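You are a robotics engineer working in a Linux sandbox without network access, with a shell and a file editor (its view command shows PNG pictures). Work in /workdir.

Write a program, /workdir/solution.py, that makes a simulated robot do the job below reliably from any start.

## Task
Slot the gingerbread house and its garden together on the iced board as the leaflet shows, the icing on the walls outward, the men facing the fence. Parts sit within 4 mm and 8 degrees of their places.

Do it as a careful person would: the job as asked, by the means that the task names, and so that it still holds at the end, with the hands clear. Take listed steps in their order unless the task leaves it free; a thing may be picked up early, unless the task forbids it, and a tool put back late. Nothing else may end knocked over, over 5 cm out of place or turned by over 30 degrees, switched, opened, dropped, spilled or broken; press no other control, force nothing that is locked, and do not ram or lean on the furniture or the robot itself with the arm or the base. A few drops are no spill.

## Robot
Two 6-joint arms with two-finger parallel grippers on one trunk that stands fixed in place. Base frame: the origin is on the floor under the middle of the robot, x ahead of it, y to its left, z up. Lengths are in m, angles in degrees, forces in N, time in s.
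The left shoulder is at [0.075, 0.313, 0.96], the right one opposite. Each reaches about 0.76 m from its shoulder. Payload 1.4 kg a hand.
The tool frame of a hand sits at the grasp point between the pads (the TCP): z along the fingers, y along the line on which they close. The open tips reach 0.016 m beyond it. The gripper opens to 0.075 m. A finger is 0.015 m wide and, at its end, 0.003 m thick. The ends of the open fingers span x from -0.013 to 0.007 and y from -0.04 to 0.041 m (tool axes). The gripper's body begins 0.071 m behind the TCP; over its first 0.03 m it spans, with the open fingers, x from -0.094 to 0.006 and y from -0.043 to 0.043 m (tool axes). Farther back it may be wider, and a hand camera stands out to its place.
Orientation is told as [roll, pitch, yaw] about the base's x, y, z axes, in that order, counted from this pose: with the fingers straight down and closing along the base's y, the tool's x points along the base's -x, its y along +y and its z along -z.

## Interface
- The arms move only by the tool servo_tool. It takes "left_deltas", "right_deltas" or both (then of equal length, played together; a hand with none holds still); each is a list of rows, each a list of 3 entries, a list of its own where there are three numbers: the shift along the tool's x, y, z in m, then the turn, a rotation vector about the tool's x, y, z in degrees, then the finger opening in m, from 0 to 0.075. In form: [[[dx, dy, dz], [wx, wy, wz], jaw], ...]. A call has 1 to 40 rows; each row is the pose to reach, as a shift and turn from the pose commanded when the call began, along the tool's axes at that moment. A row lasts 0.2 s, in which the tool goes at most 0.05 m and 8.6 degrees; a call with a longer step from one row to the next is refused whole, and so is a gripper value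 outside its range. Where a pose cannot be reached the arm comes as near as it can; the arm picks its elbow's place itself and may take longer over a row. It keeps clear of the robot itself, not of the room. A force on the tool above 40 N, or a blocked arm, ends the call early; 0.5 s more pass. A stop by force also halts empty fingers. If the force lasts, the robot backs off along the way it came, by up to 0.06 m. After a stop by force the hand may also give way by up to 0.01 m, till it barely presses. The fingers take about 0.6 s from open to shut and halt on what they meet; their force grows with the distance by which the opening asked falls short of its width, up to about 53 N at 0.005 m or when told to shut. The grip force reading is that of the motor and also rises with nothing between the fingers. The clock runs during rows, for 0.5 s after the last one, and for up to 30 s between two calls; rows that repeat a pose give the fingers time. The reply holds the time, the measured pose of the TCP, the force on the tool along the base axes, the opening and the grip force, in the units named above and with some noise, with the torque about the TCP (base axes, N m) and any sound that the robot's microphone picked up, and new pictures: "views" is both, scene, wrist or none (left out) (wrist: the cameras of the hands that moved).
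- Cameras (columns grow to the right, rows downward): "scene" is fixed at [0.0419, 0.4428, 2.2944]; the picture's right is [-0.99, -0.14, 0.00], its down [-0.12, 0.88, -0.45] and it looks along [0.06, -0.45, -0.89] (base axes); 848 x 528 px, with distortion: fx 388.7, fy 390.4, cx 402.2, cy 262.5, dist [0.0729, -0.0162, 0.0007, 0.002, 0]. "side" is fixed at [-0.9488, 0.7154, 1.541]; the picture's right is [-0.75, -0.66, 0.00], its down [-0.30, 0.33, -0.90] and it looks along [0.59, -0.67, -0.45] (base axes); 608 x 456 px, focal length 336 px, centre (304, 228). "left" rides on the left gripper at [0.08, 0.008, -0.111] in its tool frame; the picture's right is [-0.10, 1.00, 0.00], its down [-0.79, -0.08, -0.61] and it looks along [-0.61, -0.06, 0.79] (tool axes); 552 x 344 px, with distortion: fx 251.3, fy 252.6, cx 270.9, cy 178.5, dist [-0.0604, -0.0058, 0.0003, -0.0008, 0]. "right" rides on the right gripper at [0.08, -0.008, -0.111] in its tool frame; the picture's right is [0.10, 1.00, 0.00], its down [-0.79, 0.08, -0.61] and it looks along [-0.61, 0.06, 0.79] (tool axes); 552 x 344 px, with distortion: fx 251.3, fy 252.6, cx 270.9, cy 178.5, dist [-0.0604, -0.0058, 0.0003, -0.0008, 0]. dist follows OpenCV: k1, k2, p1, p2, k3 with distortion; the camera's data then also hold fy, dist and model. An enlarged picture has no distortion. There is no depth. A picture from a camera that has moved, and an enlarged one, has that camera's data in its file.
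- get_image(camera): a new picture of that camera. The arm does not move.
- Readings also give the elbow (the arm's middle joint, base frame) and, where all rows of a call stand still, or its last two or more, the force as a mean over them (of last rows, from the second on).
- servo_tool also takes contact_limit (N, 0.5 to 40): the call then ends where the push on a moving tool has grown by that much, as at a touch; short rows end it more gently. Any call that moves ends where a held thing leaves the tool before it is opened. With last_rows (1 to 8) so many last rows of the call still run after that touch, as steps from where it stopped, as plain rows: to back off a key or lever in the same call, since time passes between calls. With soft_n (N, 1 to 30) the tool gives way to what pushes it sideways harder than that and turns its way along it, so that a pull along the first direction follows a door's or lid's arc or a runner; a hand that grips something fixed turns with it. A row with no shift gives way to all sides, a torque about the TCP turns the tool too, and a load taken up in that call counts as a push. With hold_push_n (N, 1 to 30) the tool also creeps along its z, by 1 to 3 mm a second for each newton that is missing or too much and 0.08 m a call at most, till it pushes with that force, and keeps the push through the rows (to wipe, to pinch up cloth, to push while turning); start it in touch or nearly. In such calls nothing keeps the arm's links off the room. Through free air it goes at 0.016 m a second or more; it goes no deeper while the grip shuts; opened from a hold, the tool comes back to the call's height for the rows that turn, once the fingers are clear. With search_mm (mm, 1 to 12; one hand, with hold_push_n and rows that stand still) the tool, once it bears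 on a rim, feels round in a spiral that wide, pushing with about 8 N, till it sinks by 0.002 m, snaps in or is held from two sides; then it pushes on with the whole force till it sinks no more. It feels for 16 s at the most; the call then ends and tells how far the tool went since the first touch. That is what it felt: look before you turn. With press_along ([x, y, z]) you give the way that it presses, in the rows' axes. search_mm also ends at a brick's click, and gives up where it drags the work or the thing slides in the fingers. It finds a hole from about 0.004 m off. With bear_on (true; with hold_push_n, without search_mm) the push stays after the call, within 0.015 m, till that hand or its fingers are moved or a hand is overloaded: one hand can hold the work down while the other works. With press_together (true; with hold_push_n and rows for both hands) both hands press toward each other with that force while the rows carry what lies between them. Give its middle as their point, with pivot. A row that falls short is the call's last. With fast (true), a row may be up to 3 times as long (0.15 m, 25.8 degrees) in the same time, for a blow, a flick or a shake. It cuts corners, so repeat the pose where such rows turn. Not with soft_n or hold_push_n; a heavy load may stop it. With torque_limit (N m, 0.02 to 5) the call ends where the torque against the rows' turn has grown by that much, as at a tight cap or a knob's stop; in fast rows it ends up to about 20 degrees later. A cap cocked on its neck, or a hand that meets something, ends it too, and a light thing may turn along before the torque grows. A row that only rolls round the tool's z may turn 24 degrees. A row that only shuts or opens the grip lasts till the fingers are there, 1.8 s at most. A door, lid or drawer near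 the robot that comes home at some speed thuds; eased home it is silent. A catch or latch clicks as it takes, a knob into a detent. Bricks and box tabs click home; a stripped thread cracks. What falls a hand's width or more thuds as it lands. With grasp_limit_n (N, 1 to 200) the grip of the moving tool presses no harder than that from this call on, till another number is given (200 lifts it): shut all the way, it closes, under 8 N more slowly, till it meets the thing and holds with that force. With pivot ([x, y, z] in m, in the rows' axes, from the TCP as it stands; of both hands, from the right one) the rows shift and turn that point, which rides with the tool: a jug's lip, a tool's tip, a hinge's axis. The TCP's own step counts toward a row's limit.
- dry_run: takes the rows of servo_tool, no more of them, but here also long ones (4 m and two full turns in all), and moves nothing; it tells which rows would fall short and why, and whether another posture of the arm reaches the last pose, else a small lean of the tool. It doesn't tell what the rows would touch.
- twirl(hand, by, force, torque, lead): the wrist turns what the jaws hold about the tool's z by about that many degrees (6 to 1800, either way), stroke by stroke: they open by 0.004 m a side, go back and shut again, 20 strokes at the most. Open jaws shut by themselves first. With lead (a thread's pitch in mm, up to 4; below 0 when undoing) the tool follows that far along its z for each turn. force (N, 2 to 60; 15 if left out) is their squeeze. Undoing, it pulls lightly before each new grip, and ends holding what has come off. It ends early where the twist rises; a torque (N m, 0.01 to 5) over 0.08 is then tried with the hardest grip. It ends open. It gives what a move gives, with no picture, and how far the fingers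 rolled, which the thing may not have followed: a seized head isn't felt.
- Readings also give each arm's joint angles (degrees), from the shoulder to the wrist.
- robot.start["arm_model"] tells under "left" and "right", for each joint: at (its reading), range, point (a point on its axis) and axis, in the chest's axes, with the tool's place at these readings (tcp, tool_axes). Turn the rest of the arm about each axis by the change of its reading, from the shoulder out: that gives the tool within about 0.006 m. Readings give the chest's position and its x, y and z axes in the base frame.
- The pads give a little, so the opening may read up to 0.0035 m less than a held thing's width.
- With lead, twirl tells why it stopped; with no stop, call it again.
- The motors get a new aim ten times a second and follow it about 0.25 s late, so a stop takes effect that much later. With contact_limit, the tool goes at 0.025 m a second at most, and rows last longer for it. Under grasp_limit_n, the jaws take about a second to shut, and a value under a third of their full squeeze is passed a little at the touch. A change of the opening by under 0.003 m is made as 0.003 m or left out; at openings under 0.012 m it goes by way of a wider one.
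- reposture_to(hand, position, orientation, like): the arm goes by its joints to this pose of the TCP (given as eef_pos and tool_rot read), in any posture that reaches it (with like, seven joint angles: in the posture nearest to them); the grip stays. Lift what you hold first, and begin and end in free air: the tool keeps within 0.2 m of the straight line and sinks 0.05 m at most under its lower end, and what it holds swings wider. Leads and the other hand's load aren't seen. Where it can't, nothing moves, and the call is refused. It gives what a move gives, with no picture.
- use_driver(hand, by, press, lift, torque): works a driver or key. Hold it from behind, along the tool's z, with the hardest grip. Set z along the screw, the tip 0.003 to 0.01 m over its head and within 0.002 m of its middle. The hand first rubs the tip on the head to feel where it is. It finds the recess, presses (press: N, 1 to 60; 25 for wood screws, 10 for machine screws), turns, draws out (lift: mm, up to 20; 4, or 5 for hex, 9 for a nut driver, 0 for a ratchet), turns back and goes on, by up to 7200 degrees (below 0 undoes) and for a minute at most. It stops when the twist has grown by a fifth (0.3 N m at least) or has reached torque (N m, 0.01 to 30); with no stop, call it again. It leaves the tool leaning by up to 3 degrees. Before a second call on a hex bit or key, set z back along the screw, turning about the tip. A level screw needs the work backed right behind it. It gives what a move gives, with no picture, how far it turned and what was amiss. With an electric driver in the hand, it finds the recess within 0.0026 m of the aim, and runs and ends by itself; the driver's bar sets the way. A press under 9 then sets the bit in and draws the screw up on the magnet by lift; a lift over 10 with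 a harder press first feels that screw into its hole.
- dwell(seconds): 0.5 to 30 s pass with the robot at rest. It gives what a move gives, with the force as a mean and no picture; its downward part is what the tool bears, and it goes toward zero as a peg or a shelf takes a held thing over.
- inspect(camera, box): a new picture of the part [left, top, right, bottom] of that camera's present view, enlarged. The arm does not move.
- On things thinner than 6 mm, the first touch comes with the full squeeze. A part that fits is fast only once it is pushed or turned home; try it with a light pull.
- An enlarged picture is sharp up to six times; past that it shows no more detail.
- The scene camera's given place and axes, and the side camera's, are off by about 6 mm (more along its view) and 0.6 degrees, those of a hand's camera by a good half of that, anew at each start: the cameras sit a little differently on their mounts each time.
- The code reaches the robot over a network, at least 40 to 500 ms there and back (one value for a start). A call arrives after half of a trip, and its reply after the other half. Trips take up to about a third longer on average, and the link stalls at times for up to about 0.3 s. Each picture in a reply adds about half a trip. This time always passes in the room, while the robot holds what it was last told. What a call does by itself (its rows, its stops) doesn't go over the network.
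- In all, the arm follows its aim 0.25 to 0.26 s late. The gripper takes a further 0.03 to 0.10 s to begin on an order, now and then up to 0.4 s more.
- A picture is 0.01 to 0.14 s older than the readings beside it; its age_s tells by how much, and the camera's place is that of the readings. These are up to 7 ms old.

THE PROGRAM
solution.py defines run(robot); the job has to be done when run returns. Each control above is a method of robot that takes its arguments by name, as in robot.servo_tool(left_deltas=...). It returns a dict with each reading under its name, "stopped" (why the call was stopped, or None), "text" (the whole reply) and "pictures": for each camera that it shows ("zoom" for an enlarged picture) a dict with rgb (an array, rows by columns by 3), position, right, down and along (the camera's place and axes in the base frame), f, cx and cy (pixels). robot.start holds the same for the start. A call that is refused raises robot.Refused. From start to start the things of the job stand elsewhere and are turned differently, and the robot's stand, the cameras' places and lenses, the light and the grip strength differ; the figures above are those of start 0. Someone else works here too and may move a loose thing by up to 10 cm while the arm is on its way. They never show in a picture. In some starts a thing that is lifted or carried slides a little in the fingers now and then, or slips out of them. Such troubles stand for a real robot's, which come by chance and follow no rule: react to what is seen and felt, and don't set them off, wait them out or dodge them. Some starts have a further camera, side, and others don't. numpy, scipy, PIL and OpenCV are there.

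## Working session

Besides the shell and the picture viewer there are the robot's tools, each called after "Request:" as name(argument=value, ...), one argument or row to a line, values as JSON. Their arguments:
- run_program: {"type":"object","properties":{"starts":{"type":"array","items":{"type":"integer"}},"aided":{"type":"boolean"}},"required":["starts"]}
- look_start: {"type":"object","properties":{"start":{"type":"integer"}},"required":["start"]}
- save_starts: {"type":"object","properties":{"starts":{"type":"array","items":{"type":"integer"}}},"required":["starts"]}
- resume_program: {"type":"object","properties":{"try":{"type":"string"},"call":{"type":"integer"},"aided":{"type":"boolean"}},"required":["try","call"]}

Start 0 reads:
time_s: 0.0
left_eef_pos: [0.2425, 0.4872, 0.9604]
left_tool_rot: [-0.3, 0.7, 0.6]
left_ft_force: [-0.3, 0.1, -0.3]
left_torque: [0.04, 0.0, 0.02]
left_grip_width: 0.0751
left_grasp_force: 0.0
left_joint angles: [-39.5, 5.6, 0.0, 103.3, 71.8, 90.2, -38.9]
left_elbow: [0.0949, 0.329, 1.2229]
right_eef_pos: [0.2818, -0.4395, 0.9593]
right_tool_rot: [-0.3, 0.6, -0.5]
right_ft_force: [0.1, 0.3, -0.4]
right_torque: [-0.01, -0.03, 0.01]
right_grip_width: 0.0751
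right_grasp_force: 0.0
right_joint angles: [-27.5, 6.7, 0.0, 102.3, 71.4, 90.5, -26.9]
right_elbow: [0.1051, -0.323, 1.222]
chest position: [0.0, 0.0, 0.96]
chest axes: [[1.0, 0.0, 0.0], [0.0, 1.0, 0.0], [0.0, 0.0, 1.0]]
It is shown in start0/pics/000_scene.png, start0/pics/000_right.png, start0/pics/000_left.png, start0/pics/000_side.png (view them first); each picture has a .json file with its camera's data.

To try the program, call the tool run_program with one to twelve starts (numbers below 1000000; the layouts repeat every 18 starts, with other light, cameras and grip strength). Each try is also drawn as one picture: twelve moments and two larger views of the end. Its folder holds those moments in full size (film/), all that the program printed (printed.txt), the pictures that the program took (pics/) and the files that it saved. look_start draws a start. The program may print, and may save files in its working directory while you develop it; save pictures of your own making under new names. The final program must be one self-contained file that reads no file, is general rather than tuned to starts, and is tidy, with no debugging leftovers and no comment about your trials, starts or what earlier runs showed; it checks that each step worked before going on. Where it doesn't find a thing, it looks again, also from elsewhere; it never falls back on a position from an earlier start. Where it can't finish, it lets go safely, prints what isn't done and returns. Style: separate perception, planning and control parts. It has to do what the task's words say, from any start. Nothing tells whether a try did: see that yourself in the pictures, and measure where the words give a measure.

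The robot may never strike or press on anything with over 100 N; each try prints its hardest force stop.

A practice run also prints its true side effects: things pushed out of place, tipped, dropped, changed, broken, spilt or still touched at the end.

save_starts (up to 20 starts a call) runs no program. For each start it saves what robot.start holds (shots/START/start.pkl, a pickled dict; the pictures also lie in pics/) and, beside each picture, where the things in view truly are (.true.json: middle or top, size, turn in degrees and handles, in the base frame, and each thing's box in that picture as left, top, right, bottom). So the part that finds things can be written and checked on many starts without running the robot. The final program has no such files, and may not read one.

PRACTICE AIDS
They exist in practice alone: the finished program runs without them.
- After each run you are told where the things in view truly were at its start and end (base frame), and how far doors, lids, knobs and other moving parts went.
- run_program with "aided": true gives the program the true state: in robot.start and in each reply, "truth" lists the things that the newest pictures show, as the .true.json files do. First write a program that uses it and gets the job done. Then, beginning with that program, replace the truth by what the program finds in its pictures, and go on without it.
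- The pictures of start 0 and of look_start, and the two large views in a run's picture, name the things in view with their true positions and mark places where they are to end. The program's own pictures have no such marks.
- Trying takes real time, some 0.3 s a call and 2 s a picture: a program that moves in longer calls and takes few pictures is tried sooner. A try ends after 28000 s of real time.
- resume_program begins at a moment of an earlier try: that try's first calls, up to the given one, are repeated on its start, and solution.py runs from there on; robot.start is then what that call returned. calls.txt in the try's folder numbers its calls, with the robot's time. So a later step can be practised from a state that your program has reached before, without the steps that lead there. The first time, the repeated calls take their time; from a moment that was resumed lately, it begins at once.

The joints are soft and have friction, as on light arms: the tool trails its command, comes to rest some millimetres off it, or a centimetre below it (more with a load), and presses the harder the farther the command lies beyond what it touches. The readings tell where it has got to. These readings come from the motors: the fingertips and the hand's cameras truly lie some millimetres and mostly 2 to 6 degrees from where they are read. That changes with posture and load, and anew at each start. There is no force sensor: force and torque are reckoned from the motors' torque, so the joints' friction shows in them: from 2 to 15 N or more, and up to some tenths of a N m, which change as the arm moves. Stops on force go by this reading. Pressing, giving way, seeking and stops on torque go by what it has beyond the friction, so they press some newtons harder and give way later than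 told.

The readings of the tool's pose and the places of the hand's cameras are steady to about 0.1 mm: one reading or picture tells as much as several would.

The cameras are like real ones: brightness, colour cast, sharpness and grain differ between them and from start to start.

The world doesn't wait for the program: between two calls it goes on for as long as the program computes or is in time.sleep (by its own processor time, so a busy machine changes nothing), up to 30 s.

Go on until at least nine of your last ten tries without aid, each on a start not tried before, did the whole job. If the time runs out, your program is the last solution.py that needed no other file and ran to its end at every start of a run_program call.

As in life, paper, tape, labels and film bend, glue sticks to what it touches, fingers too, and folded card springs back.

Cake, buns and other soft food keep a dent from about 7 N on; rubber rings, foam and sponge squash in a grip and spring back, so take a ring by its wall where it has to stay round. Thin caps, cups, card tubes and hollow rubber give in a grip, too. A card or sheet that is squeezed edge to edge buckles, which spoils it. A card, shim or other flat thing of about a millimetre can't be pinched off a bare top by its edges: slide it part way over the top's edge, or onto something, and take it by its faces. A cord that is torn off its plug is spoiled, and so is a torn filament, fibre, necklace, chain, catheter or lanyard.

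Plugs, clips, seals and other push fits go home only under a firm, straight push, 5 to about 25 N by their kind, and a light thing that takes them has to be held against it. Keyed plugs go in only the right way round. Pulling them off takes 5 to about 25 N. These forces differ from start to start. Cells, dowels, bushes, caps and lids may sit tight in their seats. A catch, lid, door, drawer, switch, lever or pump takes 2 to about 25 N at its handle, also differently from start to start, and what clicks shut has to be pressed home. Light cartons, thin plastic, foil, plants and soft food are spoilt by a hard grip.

```bash
cd /workdir; ls -laR . | head -50; for f in start0/pics/*.json; do echo $f; cat $f; echo; done; nproc; free -g; python3 -c "import cv2, scipy, numpy; print(cv2.__version__, scipy.__version__, numpy.__version__)"
```

```text
.:
total 16
drwxr-xr-x  4 agent agent 4096 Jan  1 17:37 .
drwxr-xr-x 22 root  root  4096 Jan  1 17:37 ..
drwxr-xr-x  2 agent agent 4096 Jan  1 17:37 pics
drwxr-xr-x  3 agent agent 4096 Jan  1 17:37 start0

./pics:
total 8
drwxr-xr-x 2 agent agent 4096 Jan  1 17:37 .
drwxr-xr-x 4 agent agent 4096 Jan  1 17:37 ..

./start0:
total 12
drwxr-xr-x 3 agent agent 4096 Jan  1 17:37 .
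drwxr-xr-x 4 agent agent 4096 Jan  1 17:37 ..
drwxr-xr-x 2 agent agent 4096 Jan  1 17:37 pics

./start0/pics:
total 1472
drwxr-xr-x 2 agent agent   4096 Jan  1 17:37 .
drwxr-xr-x 3 agent agent   4096 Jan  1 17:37 ..
-rw-r--r-- 1 agent agent    278 Jan  1  1970 000_left.json
-rw-r--r-- 1 agent agent 233495 Jan  1  1970 000_left.png
-rw-r--r-- 1 agent agent    279 Jan  1  1970 000_right.json
-rw-r--r-- 1 agent agent 233434 Jan  1  1970 000_right.png
-rw-r--r-- 1 agent agent    275 Jan  1  1970 000_scene.json
-rw-r--r-- 1 agent agent 610599 Jan  1  1970 000_scene.png
-rw-r--r-- 1 agent agent    198 Jan  1  1970 000_side.json
-rw-r--r-- 1 agent agent 396612 Jan  1  1970 000_side.png
start0/pics/000_left.json
{"position": [0.1634, 0.4953, 1.0723], "right": [0.0884, 0.996, -0.0037], "down": [0.796, -0.0684, 0.6015], "along": [0.5989, -0.0562, -0.7989], "f": 251.3, "cx": 270.9, "cy": 178.5, "fy": 252.6, "dist": [-0.0604, -0.0058, 0.0003, -0.0008, 0], "model": "radial", "age_s": 0.029}
start0/pics/000_right.json
{"position": [0.2032, -0.4457, 1.0698], "right": [-0.0872, 0.9962, -0.0016], "down": [0.795, 0.0705, 0.6025], "along": [0.6003, 0.0512, -0.7982], "f": 251.3, "cx": 270.9, "cy": 178.5, "fy": 252.6, "dist": [-0.0604, -0.0058, 0.0003, -0.0008, 0], "model": "radial", "age_s": 0.024}
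start0/pics/000_scene.json
{"position": [0.0419, 0.4428, 2.2944], "right": [-0.9901, -0.1403, 0.0], "down": [-0.125, 0.8824, -0.4536], "along": [0.0636, -0.4491, -0.8912], "f": 388.7, "cx": 402.2, "cy": 262.5, "fy": 390.4, "dist": [0.0729, -0.0162, 0.0007, 0.002, 0], "model": "radial", "age_s": 0.041}
start0/pics/000_side.json
{"position": [-0.9488, 0.7154, 1.541], "right": [-0.7481, -0.6636, 0.0], "down": [-0.2958, 0.3335, -0.8951], "along": [0.594, -0.6696, -0.4458], "f": 335.7, "cx": 304.0, "cy": 228.0, "age_s": 0.044}
2
               total        used        free      shared  buff/cache   available
Mem:               3           0           3           0           0           3
Swap:              0           0           0
4.12.0 1.16.1 2.3.5
```

View /workdir/start0/pics/000_scene.png

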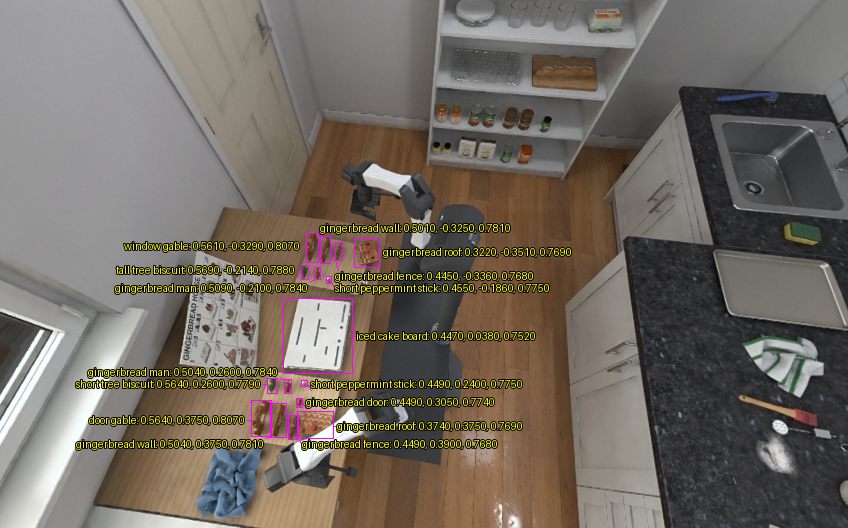

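View /workdir/start0/pics/000_right.png

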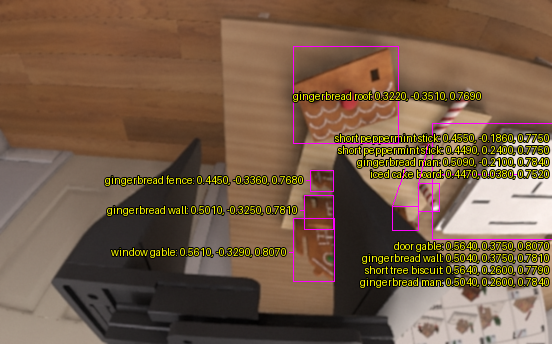

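View /workdir/start0/pics/000_left.png

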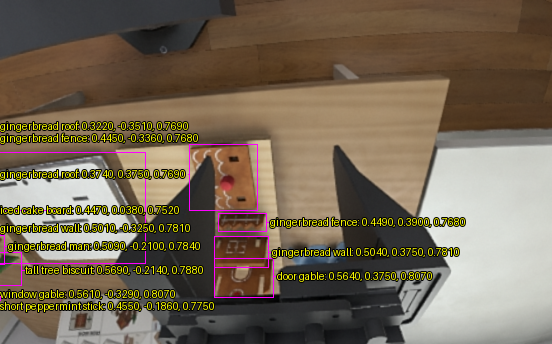

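View /workdir/start0/pics/000_side.png

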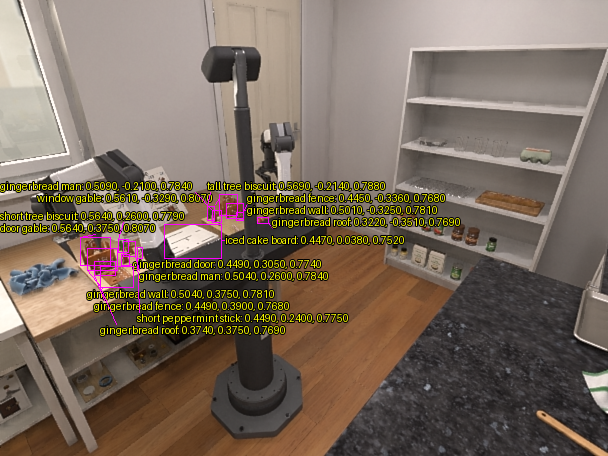

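Request:
save_starts(
  starts=[0,1,2,3,4,5,6,7,8,9,10,11,12,13,14,15,16,17],
)

```text
shots/0: start.pkl, pics/000_scene.true.json, pics/000_right.true.json, pics/000_left.true.json, pics/000_side.true.json
shots/1: start.pkl, pics/000_scene.true.json, pics/000_right.true.json, pics/000_left.true.json, pics/000_side.true.json
shots/2: start.pkl, pics/000_scene.true.json, pics/000_right.true.json, pics/000_left.true.json, pics/000_side.true.json
shots/3: start.pkl, pics/000_scene.true.json, pics/000_right.true.json, pics/000_left.true.json, pics/000_side.true.json
shots/4: start.pkl, pics/000_scene.true.json, pics/000_right.true.json, pics/000_left.true.json, pics/000_side.true.json
shots/5: start.pkl, pics/000_scene.true.json, pics/000_right.true.json, pics/000_left.true.json, pics/000_side.true.json
shots/6: start.pkl, pics/000_scene.true.json, pics/000_right.true.json, pics/000_left.true.json, pics/000_side.true.json
shots/7: start.pkl, pics/000_scene.true.json, pics/000_right.true.json, pics/000_left.true.json, pics/000_side.true.json
shots/8: start.pkl, pics/000_scene.true.json, pics/000_right.true.json, pics/000_left.true.json, pics/000_side.true.json
shots/9: start.pkl, pics/000_scene.true.json, pics/000_right.true.json, pics/000_left.true.json, pics/000_side.true.json
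shots/10: start.pkl, pics/000_scene.true.json, pics/000_right.true.json, pics/000_left.true.json, pics/000_side.true.json
shots/11: start.pkl, pics/000_scene.true.json, pics/000_right.true.json, pics/000_left.true.json, pics/000_side.true.json
shots/12: start.pkl, pics/000_scene.true.json, pics/000_right.true.json, pics/000_left.true.json, pics/000_side.true.json
shots/13: start.pkl, pics/000_scene.true.json, pics/000_right.true.json, pics/000_left.true.json, pics/000_side.true.json
shots/14: start.pkl, pics/000_scene.true.json, pics/000_right.true.json, pics/000_left.true.json, pics/000_side.true.json
shots/15: start.pkl, pics/000_scene.true.json, pics/000_right.true.json, pics/000_left.true.json, pics/000_side.true.json
shots/16: start.pkl, pics/000_scene.true.json, pics/000_right.true.json, pics/000_left.true.json, pics/000_side.true.json
shots/17: start.pkl, pics/000_scene.true.json, pics/000_right.true.json, pics/000_left.true.json, pics/000_side.true.json
```

Request:
look_start(
  start=1,
)

```text
time_s: 0.0
left_eef_pos: [0.3122, 0.1241, 0.9608]
left_tool_rot: [0.4, -0.4, -0.3]
left_ft_force: [-0.1, 0.2, -0.8]
left_torque: [0.0, 0.03, 0.0]
left_grip_width: 0.0751
left_grasp_force: 0.0
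left_joint angles: [31.0, 15.9, 0.0, 90.7, 73.3, 90.6, 30.7]
left_elbow: [0.1389, 0.252, 1.2138]
right_eef_pos: [0.3527, -0.1757, 0.9618]
right_tool_rot: [0.7, -0.2, 0.5]
right_ft_force: [-0.3, 0.5, -0.4]
right_torque: [0.02, -0.01, 0.02]
right_grip_width: 0.0751
right_grasp_force: 0.2
right_joint angles: [20.1, 18.8, 0.0, 86.6, 74.2, 89.4, 19.6]
right_elbow: [0.159, -0.2639, 1.21]
chest position: [-0.0, 0.0001, 0.9601]
chest axes: [[1.0, 0.0, 0.0], [0.0, 1.0, 0.0], [0.0, 0.0, 1.0]]
pictures: runs/002_start1/pics/000_scene.png, runs/002_start1/pics/000_right.png, runs/002_start1/pics/000_left.png, runs/002_start1/pics/000_side.png
```

```bash
cd /workdir; ls shots/0 shots/0/pics; cat shots/0/pics/000_scene.true.json; python3 -c "
import pickle
s=pickle.load(open('shots/0/start.pkl','rb'))
for k,v in s.items():
    if k=='pictures':
        for c,p in v.items(): print(c,{kk:(vv if kk!='rgb' else vv.shape) for kk,vv in p.items()})
    else: print(k,repr(v))
"
```

```text
shots/0:
pics
start.pkl

shots/0/pics:
000_left.json
000_left.png
000_left.true.json
000_right.json
000_right.png
000_right.true.json
000_scene.json
000_scene.png
000_scene.true.json
000_side.json
000_side.png
000_side.true.json
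{"time_s": 0.0, "things": [{"name": "iced cake board", "centre": [0.447, 0.038, 0.752], "size": [0.29, 0.23, 0.024], "yaw": -87.0, "tilt": 0, "foot_top_z": [0.74, 0.764], "box": [283, 298, 352, 373]}, {"name": "door gable", "centre": [0.564, 0.375, 0.807], "size": [0.112, 0.007, 0.125], "yaw": -90.0, "tilt": 0, "foot_top_z": [0.745, 0.87], "box": [251, 400, 271, 436]}, {"name": "window gable", "centre": [0.561, -0.329, 0.807], "size": [0.112, 0.007, 0.125], "yaw": -94.0, "tilt": 0, "foot_top_z": [0.745, 0.87], "box": [306, 233, 318, 262]}, {"name": "gingerbread wall", "centre": [0.504, 0.375, 0.781], "size": [0.104, 0.007, 0.072], "yaw": -90.0, "tilt": 0, "foot_top_z": [0.745, 0.817], "box": [270, 403, 286, 437]}, {"name": "gingerbread wall", "centre": [0.501, -0.325, 0.781], "size": [0.104, 0.007, 0.072], "yaw": -94.0, "tilt": 0, "foot_top_z": [0.745, 0.817], "box": [320, 236, 330, 263]}, {"name": "gingerbread door", "centre": [0.449, 0.305, 0.774], "size": [0.025, 0.007, 0.057], "yaw": -90.0, "tilt": 0, "foot_top_z": [0.745, 0.802], "box": [296, 398, 302, 407]}, {"name": "short tree biscuit", "centre": [0.564, 0.26, 0.779], "size": [0.056, 0.007, 0.068], "yaw": -90.0, "tilt": 0, "foot_top_z": [0.745, 0.813], "box": [267, 378, 277, 393]}, {"name": "tall tree biscuit", "centre": [0.569, -0.214, 0.788], "size": [0.056, 0.007, 0.086], "yaw": -94.0, "tilt": 0, "foot_top_z": [0.745, 0.831], "box": [301, 265, 308, 279]}, {"name": "gingerbread man", "centre": [0.504, 0.26, 0.784], "size": [0.05, 0.007, 0.078], "yaw": -90.0, "tilt": 0, "foot_top_z": [0.745, 0.823], "box": [284, 379, 291, 393]}, {"name": "gingerbread man", "centre": [0.509, -0.21, 0.784], "size": [0.05, 0.007, 0.078], "yaw": -94.0, "tilt": 0, "foot_top_z": [0.745, 0.823], "box": [314, 267, 320, 279]}, {"name": "gingerbread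 fence", "centre": [0.449, 0.39, 0.768], "size": [0.076, 0.007, 0.046], "yaw": -90.0, "tilt": 0, "foot_top_z": [0.745, 0.791], "box": [288, 415, 298, 439]}, {"name": "gingerbread fence", "centre": [0.445, -0.336, 0.768], "size": [0.076, 0.007, 0.046], "yaw": -94.0, "tilt": 0, "foot_top_z": [0.745, 0.791], "box": [335, 242, 342, 260]}, {"name": "short peppermint stick", "centre": [0.449, 0.24, 0.775], "size": [0.012, 0.012, 0.06], "yaw": -90.0, "tilt": 0, "foot_top_z": [0.745, 0.805], "box": [301, 380, 307, 386]}, {"name": "short peppermint stick", "centre": [0.455, -0.186, 0.775], "size": [0.012, 0.012, 0.06], "yaw": -94.0, "tilt": 0, "foot_top_z": [0.745, 0.805], "box": [326, 276, 331, 283]}, {"name": "gingerbread roof", "centre": [0.374, 0.375, 0.769], "size": [0.086, 0.112, 0.025], "yaw": -90.0, "tilt": 0, "foot_top_z": [0.757, 0.782], "box": [297, 411, 333, 438]}, {"name": "gingerbread roof", "centre": [0.322, -0.351, 0.769], "size": [0.086, 0.112, 0.025], "yaw": 27.0, "tilt": 0, "foot_top_z": [0.757, 0.782], "box": [354, 239, 379, 267]}]}stopped None
text 'time_s: 0.0\nleft_eef_pos: [0.2425, 0.4872, 0.9604]\nleft_tool_rot: [-0.3, 0.7, 0.6]\nleft_ft_force: [-0.3, 0.1, -0.3]\nleft_torque: [0.04, 0.0, 0.02]\nleft_grip_width: 0.0751\nleft_grasp_force: 0.0\nleft_joint angles: [-39.5, 5.6, 0.0, 103.3, 71.8, 90.2, -38.9]\nleft_elbow: [0.0949, 0.329, 1.2229]\nright_eef_pos: [0.2818, -0.4395, 0.9593]\nright_tool_rot: [-0.3, 0.6, -0.5]\nright_ft_force: [0.1, 0.3, -0.4]\nright_torque: [-0.01, -0.03, 0.01]\nright_grip_width: 0.0751\nright_grasp_force: 0.0\nright_joint angles: [-27.5, 6.7, 0.0, 102.3, 71.4, 90.5, -26.9]\nright_elbow: [0.1051, -0.323, 1.222]\nchest position: [0.0, 0.0, 0.96]\nchest axes: [[1.0, 0.0, 0.0], [0.0, 1.0, 0.0], [0.0, 0.0, 1.0]]'
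time_s 0.0
left_eef_pos [0.2425, 0.4872, 0.9604]
left_tool_rot [-0.3, 0.7, 0.6]
left_ft_force [-0.3, 0.1, -0.3]
left_torque [0.04, 0.0, 0.02]
left_grip_width 0.0751
left_grasp_force 0.0
left_joint angles [-39.5, 5.6, 0.0, 103.3, 71.8, 90.2, -38.9]
left_elbow [0.0949, 0.329, 1.2229]
right_eef_pos [0.2818, -0.4395, 0.9593]
right_tool_rot [-0.3, 0.6, -0.5]
right_ft_force [0.1, 0.3, -0.4]
right_torque [-0.01, -0.03, 0.01]
right_grip_width 0.0751
right_grasp_force 0.0
right_joint angles [-27.5, 6.7, 0.0, 102.3, 71.4, 90.5, -26.9]
right_elbow [0.1051, -0.323, 1.222]
chest position [0.0, 0.0, 0.96]
chest axes [[1.0, 0.0, 0.0], [0.0, 1.0, 0.0], [0.0, 0.0, 1.0]]
scene {'position': array([0.0419, 0.4428, 2.2944]), 'right': array([-0.9901, -0.1403,  0.    ]), 'down': array([-0.125 ,  0.8824, -0.4536]), 'along': array([ 0.0636, -0.4491, -0.8912]), 'f': 388.7, 'cx': 402.2, 'cy': 262.5, 'fy': 390.4, 'dist': array([ 0.0729, -0.0162,  0.0007,  0.002 ,  0.    ]), 'model': 'radial', 'age_s': 0.041, 'rgb': (528, 848, 3)}
right {'position': array([ 0.2032, -0.4457,  1.0698]), 'right': array([-0.0872,  0.9962, -0.0016]), 'down': array([0.795 , 0.0705, 0.6025]), 'along': array([ 0.6003,  0.0512, -0.7982]), 'f': 251.3, 'cx': 270.9, 'cy': 178.5, 'fy': 252.6, 'dist': array([-0.0604, -0.0058,  0.0003, -0.0008,  0.    ]), 'model': 'radial', 'age_s': 0.024, 'rgb': (344, 552, 3)}
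left {'position': array([0.1634, 0.4953, 1.0723]), 'right': array([ 0.0884,  0.996 , -0.0037]), 'down': array([ 0.796 , -0.0684,  0.6015]), 'along': array([ 0.5989, -0.0562, -0.7989]), 'f': 251.3, 'cx': 270.9, 'cy': 178.5, 'fy': 252.6, 'dist': array([-0.0604, -0.0058,  0.0003, -0.0008,  0.    ]), 'model': 'radial', 'age_s': 0.029, 'rgb': (344, 552, 3)}
side {'position': array([-0.9488,  0.7154,  1.541 ]), 'right': array([-0.7481, -0.6636,  0.    ]), 'down': array([-0.2958,  0.3335, -0.8951]), 'along': array([ 0.594 , -0.6696, -0.4458]), 'f': 335.7, 'cx': 304.0, 'cy': 228.0, 'age_s': 0.044, 'rgb': (456, 608, 3)}
arm_model {'left': {'at': [-39.5, 5.61, 0.0, 103.3, 71.81, 90.24, -38.93], 'range': [[-148.0, 173.0], [-88.0, 118.0], [0.0, 0.0], [2.0, 175.0], [-88.0, 88.0], [2.0, 178.0], [-118.0, 118.0]], 'point': [[0.06, 0.3, -0.0409], [0.0754, 0.3127, 0.0], [0.0754, 0.3127, 0.0], [0.0954, 0.3291, 0.2627], [0.2892, 0.4889, 0.2401], [0.319, 0.5134, 0.1656], [0.288, 0.4882, 0.1308]], 'axis': [[0.0, 0.0, -1.0], [-0.636, 0.7717, 0.0], [0.0, 0.0, 0.0], [-0.636, 0.7717, 0.0], [-0.636, 0.7717, 0.0], [0.7716, 0.636, -0.0126], [0.0124, 0.0048, 0.9999]], 'slides': [False, False, False, False, False, False, False], 'tcp': [0.2424, 0.4871, 0.0003], 'tool_axes': [[-0.9999, -0.0099, 0.0124], [-0.01, 0.9999, -0.0046], [-0.0124, -0.0048, -0.9999]]}, 'right': {'at': [-27.46, 6.69, 0.0, 102.32, 71.4, 90.53, -26.92], 'range': [[-148.0, 173.0], [-88.0, 118.0], [0.0, 0.0], [2.0, 175.0], [-88.0, 88.0], [2.0, 178.0], [-118.0, 118.0]], 'point': [[0.06, -0.3, -0.0409], [0.0778, -0.3092, 0.0], [0.0778, -0.3092, 0.0], [0.1051, -0.3234, 0.2622], [0.3279, -0.4392, 0.2391], [0.3625, -0.4572, 0.1648], [0.3271, -0.4392, 0.1298]], 'axis': [[0.0, 0.0, 1.0], [0.4611, 0.8873, 0.0], [0.0, 0.0, 0.0], [0.4611, 0.8873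, 0.0], [0.4611, 0.8873, 0.0], [-0.8873, 0.4611, 0.0072], [-0.0106, -0.0049, -0.9999]], 'slides': [False, False, False, False, False, False, False], 'tcp': [0.2817, -0.4394, -0.0007], 'tool_axes': [[-0.9999, 0.0094, 0.0106], [0.0093, 0.9999, -0.005], [-0.0106, -0.0049, -0.9999]]}}
```

View /workdir/runs/002_start1/pics/000_scene.png

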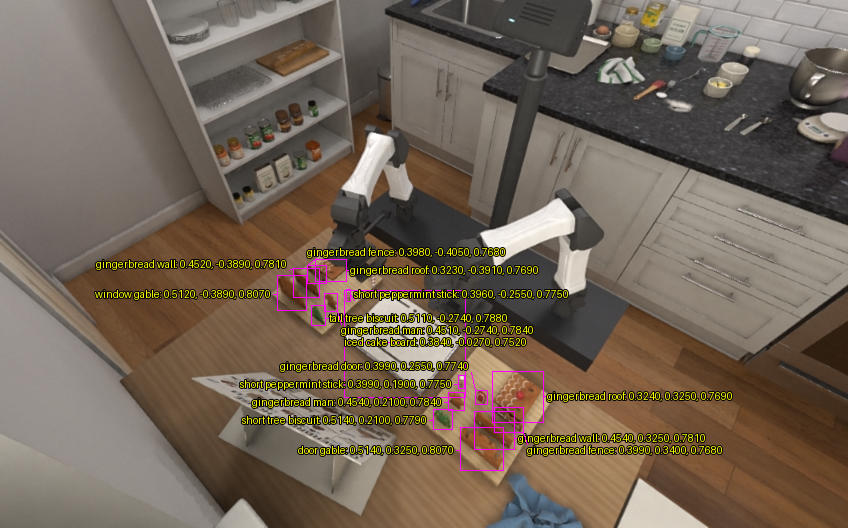

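View /workdir/runs/002_start1/pics/000_right.png

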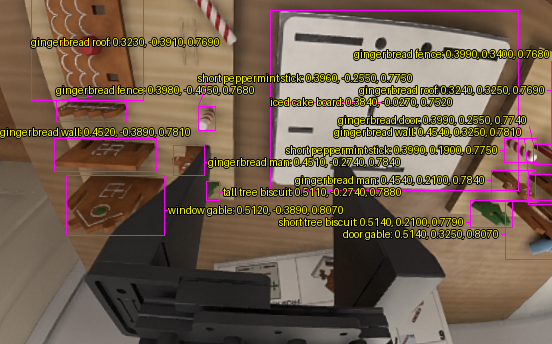

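```bash
cd /workdir; cat > /tmp/a.py <<'E'
import pickle, json, glob, numpy as np, cv2
for i in range(18):
    s=pickle.load(open(f'shots/{i}/start.pkl','rb'))
    th={}
    t=json.load(open(f'shots/{i}/pics/000_scene.true.json'))
    print('---',i, list(s['pictures']), s['pictures']['scene']['position'], s['pictures']['scene']['f'], s['pictures']['scene']['rgb'].shape, s['pictures']['left']['rgb'].shape, s['pictures']['left']['f'], s['left_eef_pos'], s['right_eef_pos'], s['chest position'], [k for k in t if k not in('time_s','things')])
    for x in t['things']:
        print('   ',x['name'],x['centre'],x['size'],x['yaw'],x['tilt'],x['foot_top_z'],{k:v for k,v in x.items() if k not in('name','centre','size','yaw','tilt','foot_top_z','box')})
E
python3 /tmp/a.py | head -130
```

```text
--- 0 ['scene', 'right', 'left', 'side'] [0.0419 0.4428 2.2944] 388.7 (528, 848, 3) (344, 552, 3) 251.3 [0.2425, 0.4872, 0.9604] [0.2818, -0.4395, 0.9593] [0.0, 0.0, 0.96] []
    iced cake board [0.447, 0.038, 0.752] [0.29, 0.23, 0.024] -87.0 0 [0.74, 0.764] {}
    door gable [0.564, 0.375, 0.807] [0.112, 0.007, 0.125] -90.0 0 [0.745, 0.87] {}
    window gable [0.561, -0.329, 0.807] [0.112, 0.007, 0.125] -94.0 0 [0.745, 0.87] {}
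    gingerbread wall [0.504, 0.375, 0.781] [0.104, 0.007, 0.072] -90.0 0 [0.745, 0.817] {}
    gingerbread wall [0.501, -0.325, 0.781] [0.104, 0.007, 0.072] -94.0 0 [0.745, 0.817] {}
    gingerbread door [0.449, 0.305, 0.774] [0.025, 0.007, 0.057] -90.0 0 [0.745, 0.802] {}
    short tree biscuit [0.564, 0.26, 0.779] [0.056, 0.007, 0.068] -90.0 0 [0.745, 0.813] {}
    tall tree biscuit [0.569, -0.214, 0.788] [0.056, 0.007, 0.086] -94.0 0 [0.745, 0.831] {}
    gingerbread man [0.504, 0.26, 0.784] [0.05, 0.007, 0.078] -90.0 0 [0.745, 0.823] {}
    gingerbread man [0.509, -0.21, 0.784] [0.05, 0.007, 0.078] -94.0 0 [0.745, 0.823] {}
    gingerbread fence [0.449, 0.39, 0.768] [0.076, 0.007, 0.046] -90.0 0 [0.745, 0.791] {}
    gingerbread fence [0.445, -0.336, 0.768] [0.076, 0.007, 0.046] -94.0 0 [0.745, 0.791] {}
    short peppermint stick [0.449, 0.24, 0.775] [0.012, 0.012, 0.06] -90.0 0 [0.745, 0.805] {}
    short peppermint stick [0.455, -0.186, 0.775] [0.012, 0.012, 0.06] -94.0 0 [0.745, 0.805] {}
    gingerbread roof [0.374, 0.375, 0.769] [0.086, 0.112, 0.025] -90.0 0 [0.757, 0.782] {}
    gingerbread roof [0.322, -0.351, 0.769] [0.086, 0.112, 0.025] 27.0 0 [0.757, 0.782] {}
--- 1 ['scene', 'right', 'left', 'side'] [0.8852 0.3843 1.8808] 424.1 (528, 848, 3) (344, 552, 3) 251.3 [0.3122, 0.1241, 0.9608] [0.3527, -0.1757, 0.9618] [-0.0, 0.0001, 0.9601] []
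    iced cake board [0.384, -0.027, 0.752] [0.29, 0.23, 0.024] -88.0 0 [0.74, 0.764] {}
    door gable [0.514, 0.325, 0.807] [0.112, 0.007, 0.125] -90.0 0 [0.745, 0.87] {}
    window gable [0.512, -0.389, 0.807] [0.112, 0.007, 0.125] -89.0 0 [0.745, 0.87] {}
    gingerbread wall [0.454, 0.325, 0.781] [0.104, 0.007, 0.072] -90.0 0 [0.745, 0.817] {}
    gingerbread wall [0.452, -0.389, 0.781] [0.104, 0.007, 0.072] -89.0 0 [0.745, 0.817] {}
    gingerbread door [0.399, 0.255, 0.774] [0.025, 0.007, 0.057] -90.0 0 [0.745, 0.802] {}
    short tree biscuit [0.514, 0.21, 0.779] [0.056, 0.007, 0.068] -90.0 0 [0.745, 0.813] {}
    tall tree biscuit [0.511, -0.274, 0.788] [0.056, 0.007, 0.086] -89.0 0 [0.745, 0.831] {}
    gingerbread man [0.454, 0.21, 0.784] [0.05, 0.007, 0.078] -90.0 0 [0.745, 0.823] {}
    gingerbread man [0.451, -0.274, 0.784] [0.05, 0.007, 0.078] -89.0 0 [0.745, 0.823] {}
    gingerbread fence [0.399, 0.34, 0.768] [0.076, 0.007, 0.046] -90.0 0 [0.745, 0.791] {}
    gingerbread fence [0.398, -0.405, 0.768] [0.076, 0.007, 0.046] -89.0 0 [0.745, 0.791] {}
    short peppermint stick [0.399, 0.19, 0.775] [0.012, 0.012, 0.06] -90.0 0 [0.745, 0.805] {}
    short peppermint stick [0.396, -0.255, 0.775] [0.012, 0.012, 0.06] -89.0 0 [0.745, 0.805] {}
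    gingerbread roof [0.324, 0.325, 0.769] [0.086, 0.112, 0.025] -90.0 0 [0.757, 0.782] {}
    gingerbread roof [0.323, -0.391, 0.769] [0.086, 0.112, 0.025] -89.0 0 [0.757, 0.782] {}
--- 2 ['scene', 'right', 'left', 'side'] [0.7529 0.3025 2.031 ] 374.2 (528, 848, 3) (344, 552, 3) 251.3 [0.3311, 0.2152, 0.9894] [0.2684, -0.0564, 0.9613] [0.0001, 0.0002, 0.9598] []
    iced cake board [0.404, 0.038, 0.752] [0.29, 0.23, 0.024] -85.0 0 [0.74, 0.764] {}
    door gable [0.464, 0.375, 0.807] [0.112, 0.007, 0.125] -90.0 0 [0.745, 0.87] {}
    window gable [0.444, -0.312, 0.807] [0.112, 0.007, 0.125] -80.0 0 [0.745, 0.87] {}
    gingerbread wall [0.404, 0.375, 0.781] [0.104, 0.007, 0.072] -90.0 0 [0.745, 0.817] {}
    gingerbread wall [0.385, -0.323, 0.781] [0.104, 0.007, 0.072] -80.0 0 [0.745, 0.817] {}
    gingerbread door [0.349, 0.305, 0.774] [0.025, 0.007, 0.057] -90.0 0 [0.745, 0.802] {}
    short tree biscuit [0.464, 0.26, 0.779] [0.056, 0.007, 0.068] -90.0 0 [0.745, 0.813] {}
    tall tree biscuit [0.424, -0.199, 0.788] [0.056, 0.007, 0.086] -80.0 0 [0.745, 0.831] {}
    gingerbread man [0.404, 0.26, 0.784] [0.05, 0.007, 0.078] -90.0 0 [0.745, 0.823] {}
    gingerbread man [0.365, -0.209, 0.784] [0.05, 0.007, 0.078] -80.0 0 [0.745, 0.823] {}
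    gingerbread fence [0.349, 0.39, 0.768] [0.076, 0.007, 0.046] -90.0 0 [0.745, 0.791] {}
    gingerbread fence [0.334, -0.347, 0.768] [0.076, 0.007, 0.046] -80.0 0 [0.745, 0.791] {}
    short peppermint stick [0.349, 0.24, 0.775] [0.012, 0.012, 0.06] -90.0 0 [0.745, 0.805] {}
    short peppermint stick [0.307, -0.199, 0.775] [0.012, 0.012, 0.06] -80.0 0 [0.745, 0.805] {}
    gingerbread roof [0.268, 0.428, 0.769] [0.086, 0.112, 0.025] 101.0 0 [0.757, 0.782] {}
    gingerbread roof [0.223, -0.345, 0.769] [0.086, 0.112, 0.025] 11.0 0 [0.757, 0.782] {}
--- 3 ['scene', 'right', 'left', 'side'] [-0.3772  0.8439  2.2086] 656.1 (528, 848, 3) (344, 552, 3) 251.3 [0.3115, 0.1217, 0.9899] [0.3511, -0.178, 0.9621] [-0.0, 0.0, 0.9601] []
    iced cake board [0.433, -0.01, 0.752] [0.29, 0.23, 0.024] -93.0 0 [0.74, 0.764] {}
    door gable [0.514, 0.325, 0.807] [0.112, 0.007, 0.125] -90.0 0 [0.745, 0.87] {}
    window gable [0.51, -0.367, 0.807] [0.112, 0.007, 0.125] -88.0 0 [0.745, 0.87] {}
    gingerbread wall [0.454, 0.325, 0.781] [0.104, 0.007, 0.072] -90.0 0 [0.745, 0.817] {}
    gingerbread wall [0.45, -0.368, 0.781] [0.104, 0.007, 0.072] -88.0 0 [0.745, 0.817] {}
    gingerbread door [0.399, 0.255, 0.774] [0.025, 0.007, 0.057] -90.0 0 [0.745, 0.802] {}
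    short tree biscuit [0.514, 0.21, 0.779] [0.056, 0.007, 0.068] -90.0 0 [0.745, 0.813] {}
    tall tree biscuit [0.507, -0.252, 0.788] [0.056, 0.007, 0.086] -88.0 0 [0.745, 0.831] {}
    gingerbread man [0.454, 0.21, 0.784] [0.05, 0.007, 0.078] -90.0 0 [0.745, 0.823] {}
    gingerbread man [0.447, -0.253, 0.784] [0.05, 0.007, 0.078] -88.0 0 [0.745, 0.823] {}
    gingerbread fence [0.399, 0.34, 0.768] [0.076, 0.007, 0.046] -90.0 0 [0.745, 0.791] {}
    gingerbread fence [0.395, -0.385, 0.768] [0.076, 0.007, 0.046] -88.0 0 [0.745, 0.791] {}
    short peppermint stick [0.399, 0.19, 0.775] [0.012, 0.012, 0.06] -90.0 0 [0.745, 0.805] {}
    short peppermint stick [0.391, -0.235, 0.775] [0.012, 0.012, 0.06] -88.0 0 [0.745, 0.805] {}
    gingerbread roof [0.321, 0.281, 0.769] [0.086, 0.112, 0.025] -168.0 0 [0.757, 0.782] {}
    gingerbread roof [0.32, -0.372, 0.769] [0.086, 0.112, 0.025] -88.0 0 [0.757, 0.782] {}
--- 4 ['scene', 'right', 'left', 'side'] [0.97   0.4373 1.7828] 483.8 (528, 848, 3) (344, 552, 3) 251.3 [0.3207, 0.2339, 0.9942] [0.2601, -0.0907, 1.023] [-0.0001, 0.0001, 0.9601] []
    iced cake board [0.428, 0.06, 0.752] [0.29, 0.23, 0.024] 180.0 0 [0.74, 0.764] {}
    door gable [0.514, 0.375, 0.807] [0.112, 0.007, 0.125] -90.0 0 [0.745, 0.87] {}
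    window gable [0.474, -0.327, 0.807] [0.112, 0.007, 0.125] -92.0 0 [0.745, 0.87] {}
    gingerbread wall [0.454, 0.375, 0.781] [0.104, 0.007, 0.072] -90.0 0 [0.745, 0.817] {}
    gingerbread wall [0.414, -0.324, 0.781] [0.104, 0.007, 0.072] -92.0 0 [0.745, 0.817] {}
    gingerbread door [0.399, 0.305, 0.774] [0.025, 0.007, 0.057] -90.0 0 [0.745, 0.802] {}
    short tree biscuit [0.514, 0.26, 0.779] [0.056, 0.007, 0.068] -90.0 0 [0.745, 0.813] {}
    tall tree biscuit [0.479, -0.212, 0.788] [0.056, 0.007, 0.086] -92.0 0 [0.745, 0.831] {}
    gingerbread man [0.454, 0.26, 0.784] [0.05, 0.007, 0.078] -90.0 0 [0.745, 0.823] {}
    gingerbread man [0.42, -0.209, 0.784] [0.05, 0.007, 0.078] -92.0 0 [0.745, 0.823] {}
    gingerbread fence [0.399, 0.39, 0.768] [0.076, 0.007, 0.046] -90.0 0 [0.745, 0.791] {}
    gingerbread fence [0.359, -0.337, 0.768] [0.076, 0.007, 0.046] -92.0 0 [0.745, 0.791] {}
    short peppermint stick [0.399, 0.24, 0.775] [0.012, 0.012, 0.06] -90.0 0 [0.745, 0.805] {}
    short peppermint stick [0.365, -0.187, 0.775] [0.012, 0.012, 0.06] -92.0 0 [0.745, 0.805] {}
    gingerbread roof [0.315, 0.446, 0.769] [0.086, 0.112, 0.025] 33.0 0 [0.757, 0.782] {}
    gingerbread roof [0.27, -0.34, 0.769] [0.086, 0.112, 0.025] 34.0 0 [0.757, 0.782] {}
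--- 5 ['scene', 'right', 'left', 'side'] [-0.1524  0.4089  2.2087] 411.1 (528, 848, 3) (344, 552, 3) 251.3 [0.2614, 0.4631, 1.0202] [0.2644, -0.4611, 1.0188] [-0.0, 0.0001, 0.9599] []
    iced cake board [0.444, -0.012, 0.752] [0.29, 0.23, 0.024] -85.0 0 [0.74, 0.764] {}
    door gable [0.514, 0.325, 0.807] [0.112, 0.007, 0.125] -90.0 0 [0.745, 0.87] {}
    window gable [0.514, -0.368, 0.807] [0.112, 0.007, 0.125] -91.0 0 [0.745, 0.87] {}
    gingerbread wall [0.454, 0.325, 0.781] [0.104, 0.007, 0.072] -90.0 0 [0.745, 0.817] {}
    gingerbread wall [0.454, -0.367, 0.781] [0.104, 0.007, 0.072] -91.0 0 [0.745, 0.817] {}
    gingerbread door [0.399, 0.255, 0.774] [0.025, 0.007, 0.057] -90.0 0 [0.745, 0.802] {}
    short tree biscuit [0.514, 0.21, 0.779] [0.056, 0.007, 0.068] -90.0 0 [0.745, 0.813] {}
    tall tree biscuit [0.516, -0.253, 0.788] [0.056, 0.007, 0.086] -91.0 0 [0.745, 0.831] {}
    gingerbread man [0.454, 0.21, 0.784] [0.05, 0.007, 0.078] -90.0 0 [0.745, 0.823] {}
    gingerbread man [0.456, -0.252, 0.784] [0.05, 0.007, 0.078] -91.0 0 [0.745, 0.823] {}
    gingerbread fence [0.399, 0.34, 0.768] [0.076, 0.007, 0.046] -90.0 0 [0.745, 0.791] {}
    gingerbread fence [0.399, -0.381, 0.768] [0.076, 0.007, 0.046] -91.0 0 [0.745, 0.791] {}
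    short peppermint stick [0.399, 0.19, 0.775] [0.012, 0.012, 0.06] -90.0 0 [0.745, 0.805] {}
    short peppermint stick [0.401, -0.231, 0.775] [0.012, 0.012, 0.06] -91.0 0 [0.745, 0.805] {}
    gingerbread roof [0.324, 0.325, 0.769] [0.086, 0.112, 0.025] -90.0 0 [0.757, 0.782] {}
    gingerbread roof [0.277, -0.43, 0.769] [0.086, 0.112, 0.025] 150.0 0 [0.757, 0.782] {}
--- 6 ['scene', 'right', 'left', 'side'] [0.5668 0.5957 2.0242] 410.6 (528, 848, 3) (344, 552, 3) 251.3 [0.2774, 0.4409, 0.9597] [0.2444, -0.4819, 0.9604] [0.0, 0.0001, 0.96] []
    iced cake board [0.484, -0.084, 0.752] [0.29, 0.23, 0.024] 12.0 0 [0.74, 0.764] {}
    door gable [0.614, 0.275, 0.807] [0.112, 0.007, 0.125] -90.0 0 [0.745, 0.87] {}
    window gable [0.595, -0.415, 0.807] [0.112, 0.007, 0.125] -91.0 0 [0.745, 0.87] {}
    gingerbread wall [0.554, 0.275, 0.781] [0.104, 0.007, 0.072] -90.0 0 [0.745, 0.817] {}
    gingerbread wall [0.535, -0.414, 0.781] [0.104, 0.007, 0.072] -91.0 0 [0.745, 0.817] {}
    gingerbread door [0.499, 0.205, 0.774] [0.025, 0.007, 0.057] -90.0 0 [0.745, 0.802] {}
    short tree biscuit [0.614, 0.16, 0.779] [0.056, 0.007, 0.068] -90.0 0 [0.745, 0.813] {}
    tall tree biscuit [0.597, -0.3, 0.788] [0.056, 0.007, 0.086] -91.0 0 [0.745, 0.831] {}
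    gingerbread man [0.554, 0.16, 0.784] [0.05, 0.007, 0.078] -90.0 0 [0.745, 0.823] {}
    gingerbread man [0.537, -0.299, 0.784] [0.05, 0.007, 0.078] -91.0 0 [0.745, 0.823] {}
    gingerbread fence [0.499, 0.29, 0.768] [0.076, 0.007, 0.046] -90.0 0 [0.745, 0.791] {}
    gingerbread fence [0.48, -0.428, 0.768] [0.076, 0.007, 0.046] -91.0 0 [0.745, 0.791] {}
    short peppermint stick [0.499, 0.14, 0.775] [0.012, 0.012, 0.06] -90.0 0 [0.745, 0.805] {}
    short peppermint stick [0.482, -0.278, 0.775] [0.012, 0.012, 0.06] -91.0 0 [0.745, 0.805] {}
    gingerbread roof [0.416, 0.36, 0.767] [0.086, 0.112, 0.025] 5.0 15 [0.74, 0.794] {}
    gingerbread roof [0.363, -0.47, 0.769] [0.086, 0.112, 0.025] 148.0 0 [0.757, 0.782] {}
--- 7 ['scene', 'right', 'left', 'side'] [-0.1546  0.5784  1.9936] 485.5 (528, 848, 3) (344, 552, 3) 251.3 [0.3523, 0.1813, 0.9626] [0.3512, -0.1773, 0.9621] [0.0001, 0.0001, 0.9601] []
    iced cake board [0.456, -0.011, 0.752] [0.29, 0.23, 0.024] -89.0 0 [0.74, 0.764] {}
    door gable [0.514, 0.325, 0.807] [0.112, 0.007, 0.125] -90.0 0 [0.745, 0.87] {}
    window gable [0.486, -0.367, 0.807] [0.112, 0.007, 0.125] -85.0 0 [0.745, 0.87] {}
    gingerbread wall [0.454, 0.325, 0.781] [0.104, 0.007, 0.072] -90.0 0 [0.745, 0.817] {}
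    gingerbread wall [0.426, -0.372, 0.781] [0.104, 0.007, 0.072] -85.0 0 [0.745, 0.817] {}
    gingerbread door [0.399, 0.255, 0.774] [0.025, 0.007, 0.057] -90.0 0 [0.745, 0.802] {}
    short tree biscuit [0.514, 0.21, 0.779] [0.056, 0.007, 0.068] -90.0 0 [0.745, 0.813] {}
    tall tree biscuit [0.477, -0.253, 0.788] [0.056, 0.007, 0.086] -85.0 0 [0.745, 0.831] {}
    gingerbread man [0.454, 0.21, 0.784] [0.05, 0.007, 0.078] -90.0 0 [0.745, 0.823] {}
    gingerbread man [0.417, -0.258, 0.784] [0.05, 0.007, 0.078] -85.0 0 [0.745, 0.823] {}Traceback (most recent call last):
  File "/tmp/a.py", line 6, in <module>
    print('---',i, list(s['pictures']), s['pictures']['scene']['position'], s['pictures']['scene']['f'], s['pictures']['scene']['rgb'].shape, s['pictures']['left']['rgb'].shape, s['pictures']['left']['f'], s['left_eef_pos'], s['right_eef_pos'], s['chest position'], [k for k in t if k not in('time_s','things')])
    ~~~~~^^^^^^^^^^^^^^^^^^^^^^^^^^^^^^^^^^^^^^^^^^^^^^^^^^^^^^^^^^^^^^^^^^^^^^^^^^^^^^^^^^^^^^^^^^^^^^^^^^^^^^^^^^^^^^^^^^^^^^^^^^^^^^^^^^^^^^^^^^^^^^^^^^^^^^^^^^^^^^^^^^^^^^^^^^^^^^^^^^^^^^^^^^^^^^^^^^^^^^^^^^^^^^^^^^^^^^^^^^^^^^^^^^^^^^^^^^^^^^^^^^^^^^^^^^^^^^^^^^^^^^^^^^^^^^^^^^^^^^^^^^^^^^^^^^^^^^^^^^^^^^^
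BrokenPipeError: [Errno 32] Broken pipe
```

```bash
cd /workdir; mkdir -p v; cat > /tmp/b.py <<'E'
import pickle, json, glob, numpy as np, cv2
ims=[]
for i in range(18):
    s=pickle.load(open(f'shots/{i}/start.pkl','rb'))
    im=s['pictures']['scene']['rgb'][:,:,::-1].copy()
    im=cv2.resize(im,(640,400),interpolation=cv2.INTER_AREA)
    cv2.putText(im,str(i),(10,30),0,1,(0,255,255),2)
    ims.append(im)
for k in range(2):
    g=ims[k*9:k*9+9]
    cv2.imwrite(f'v/scenes{k}.png',np.vstack([np.hstack(g[r*3:r*3+3]) for r in range(3)]))
E
python3 /tmp/b.py
```

```text
(no output)
```

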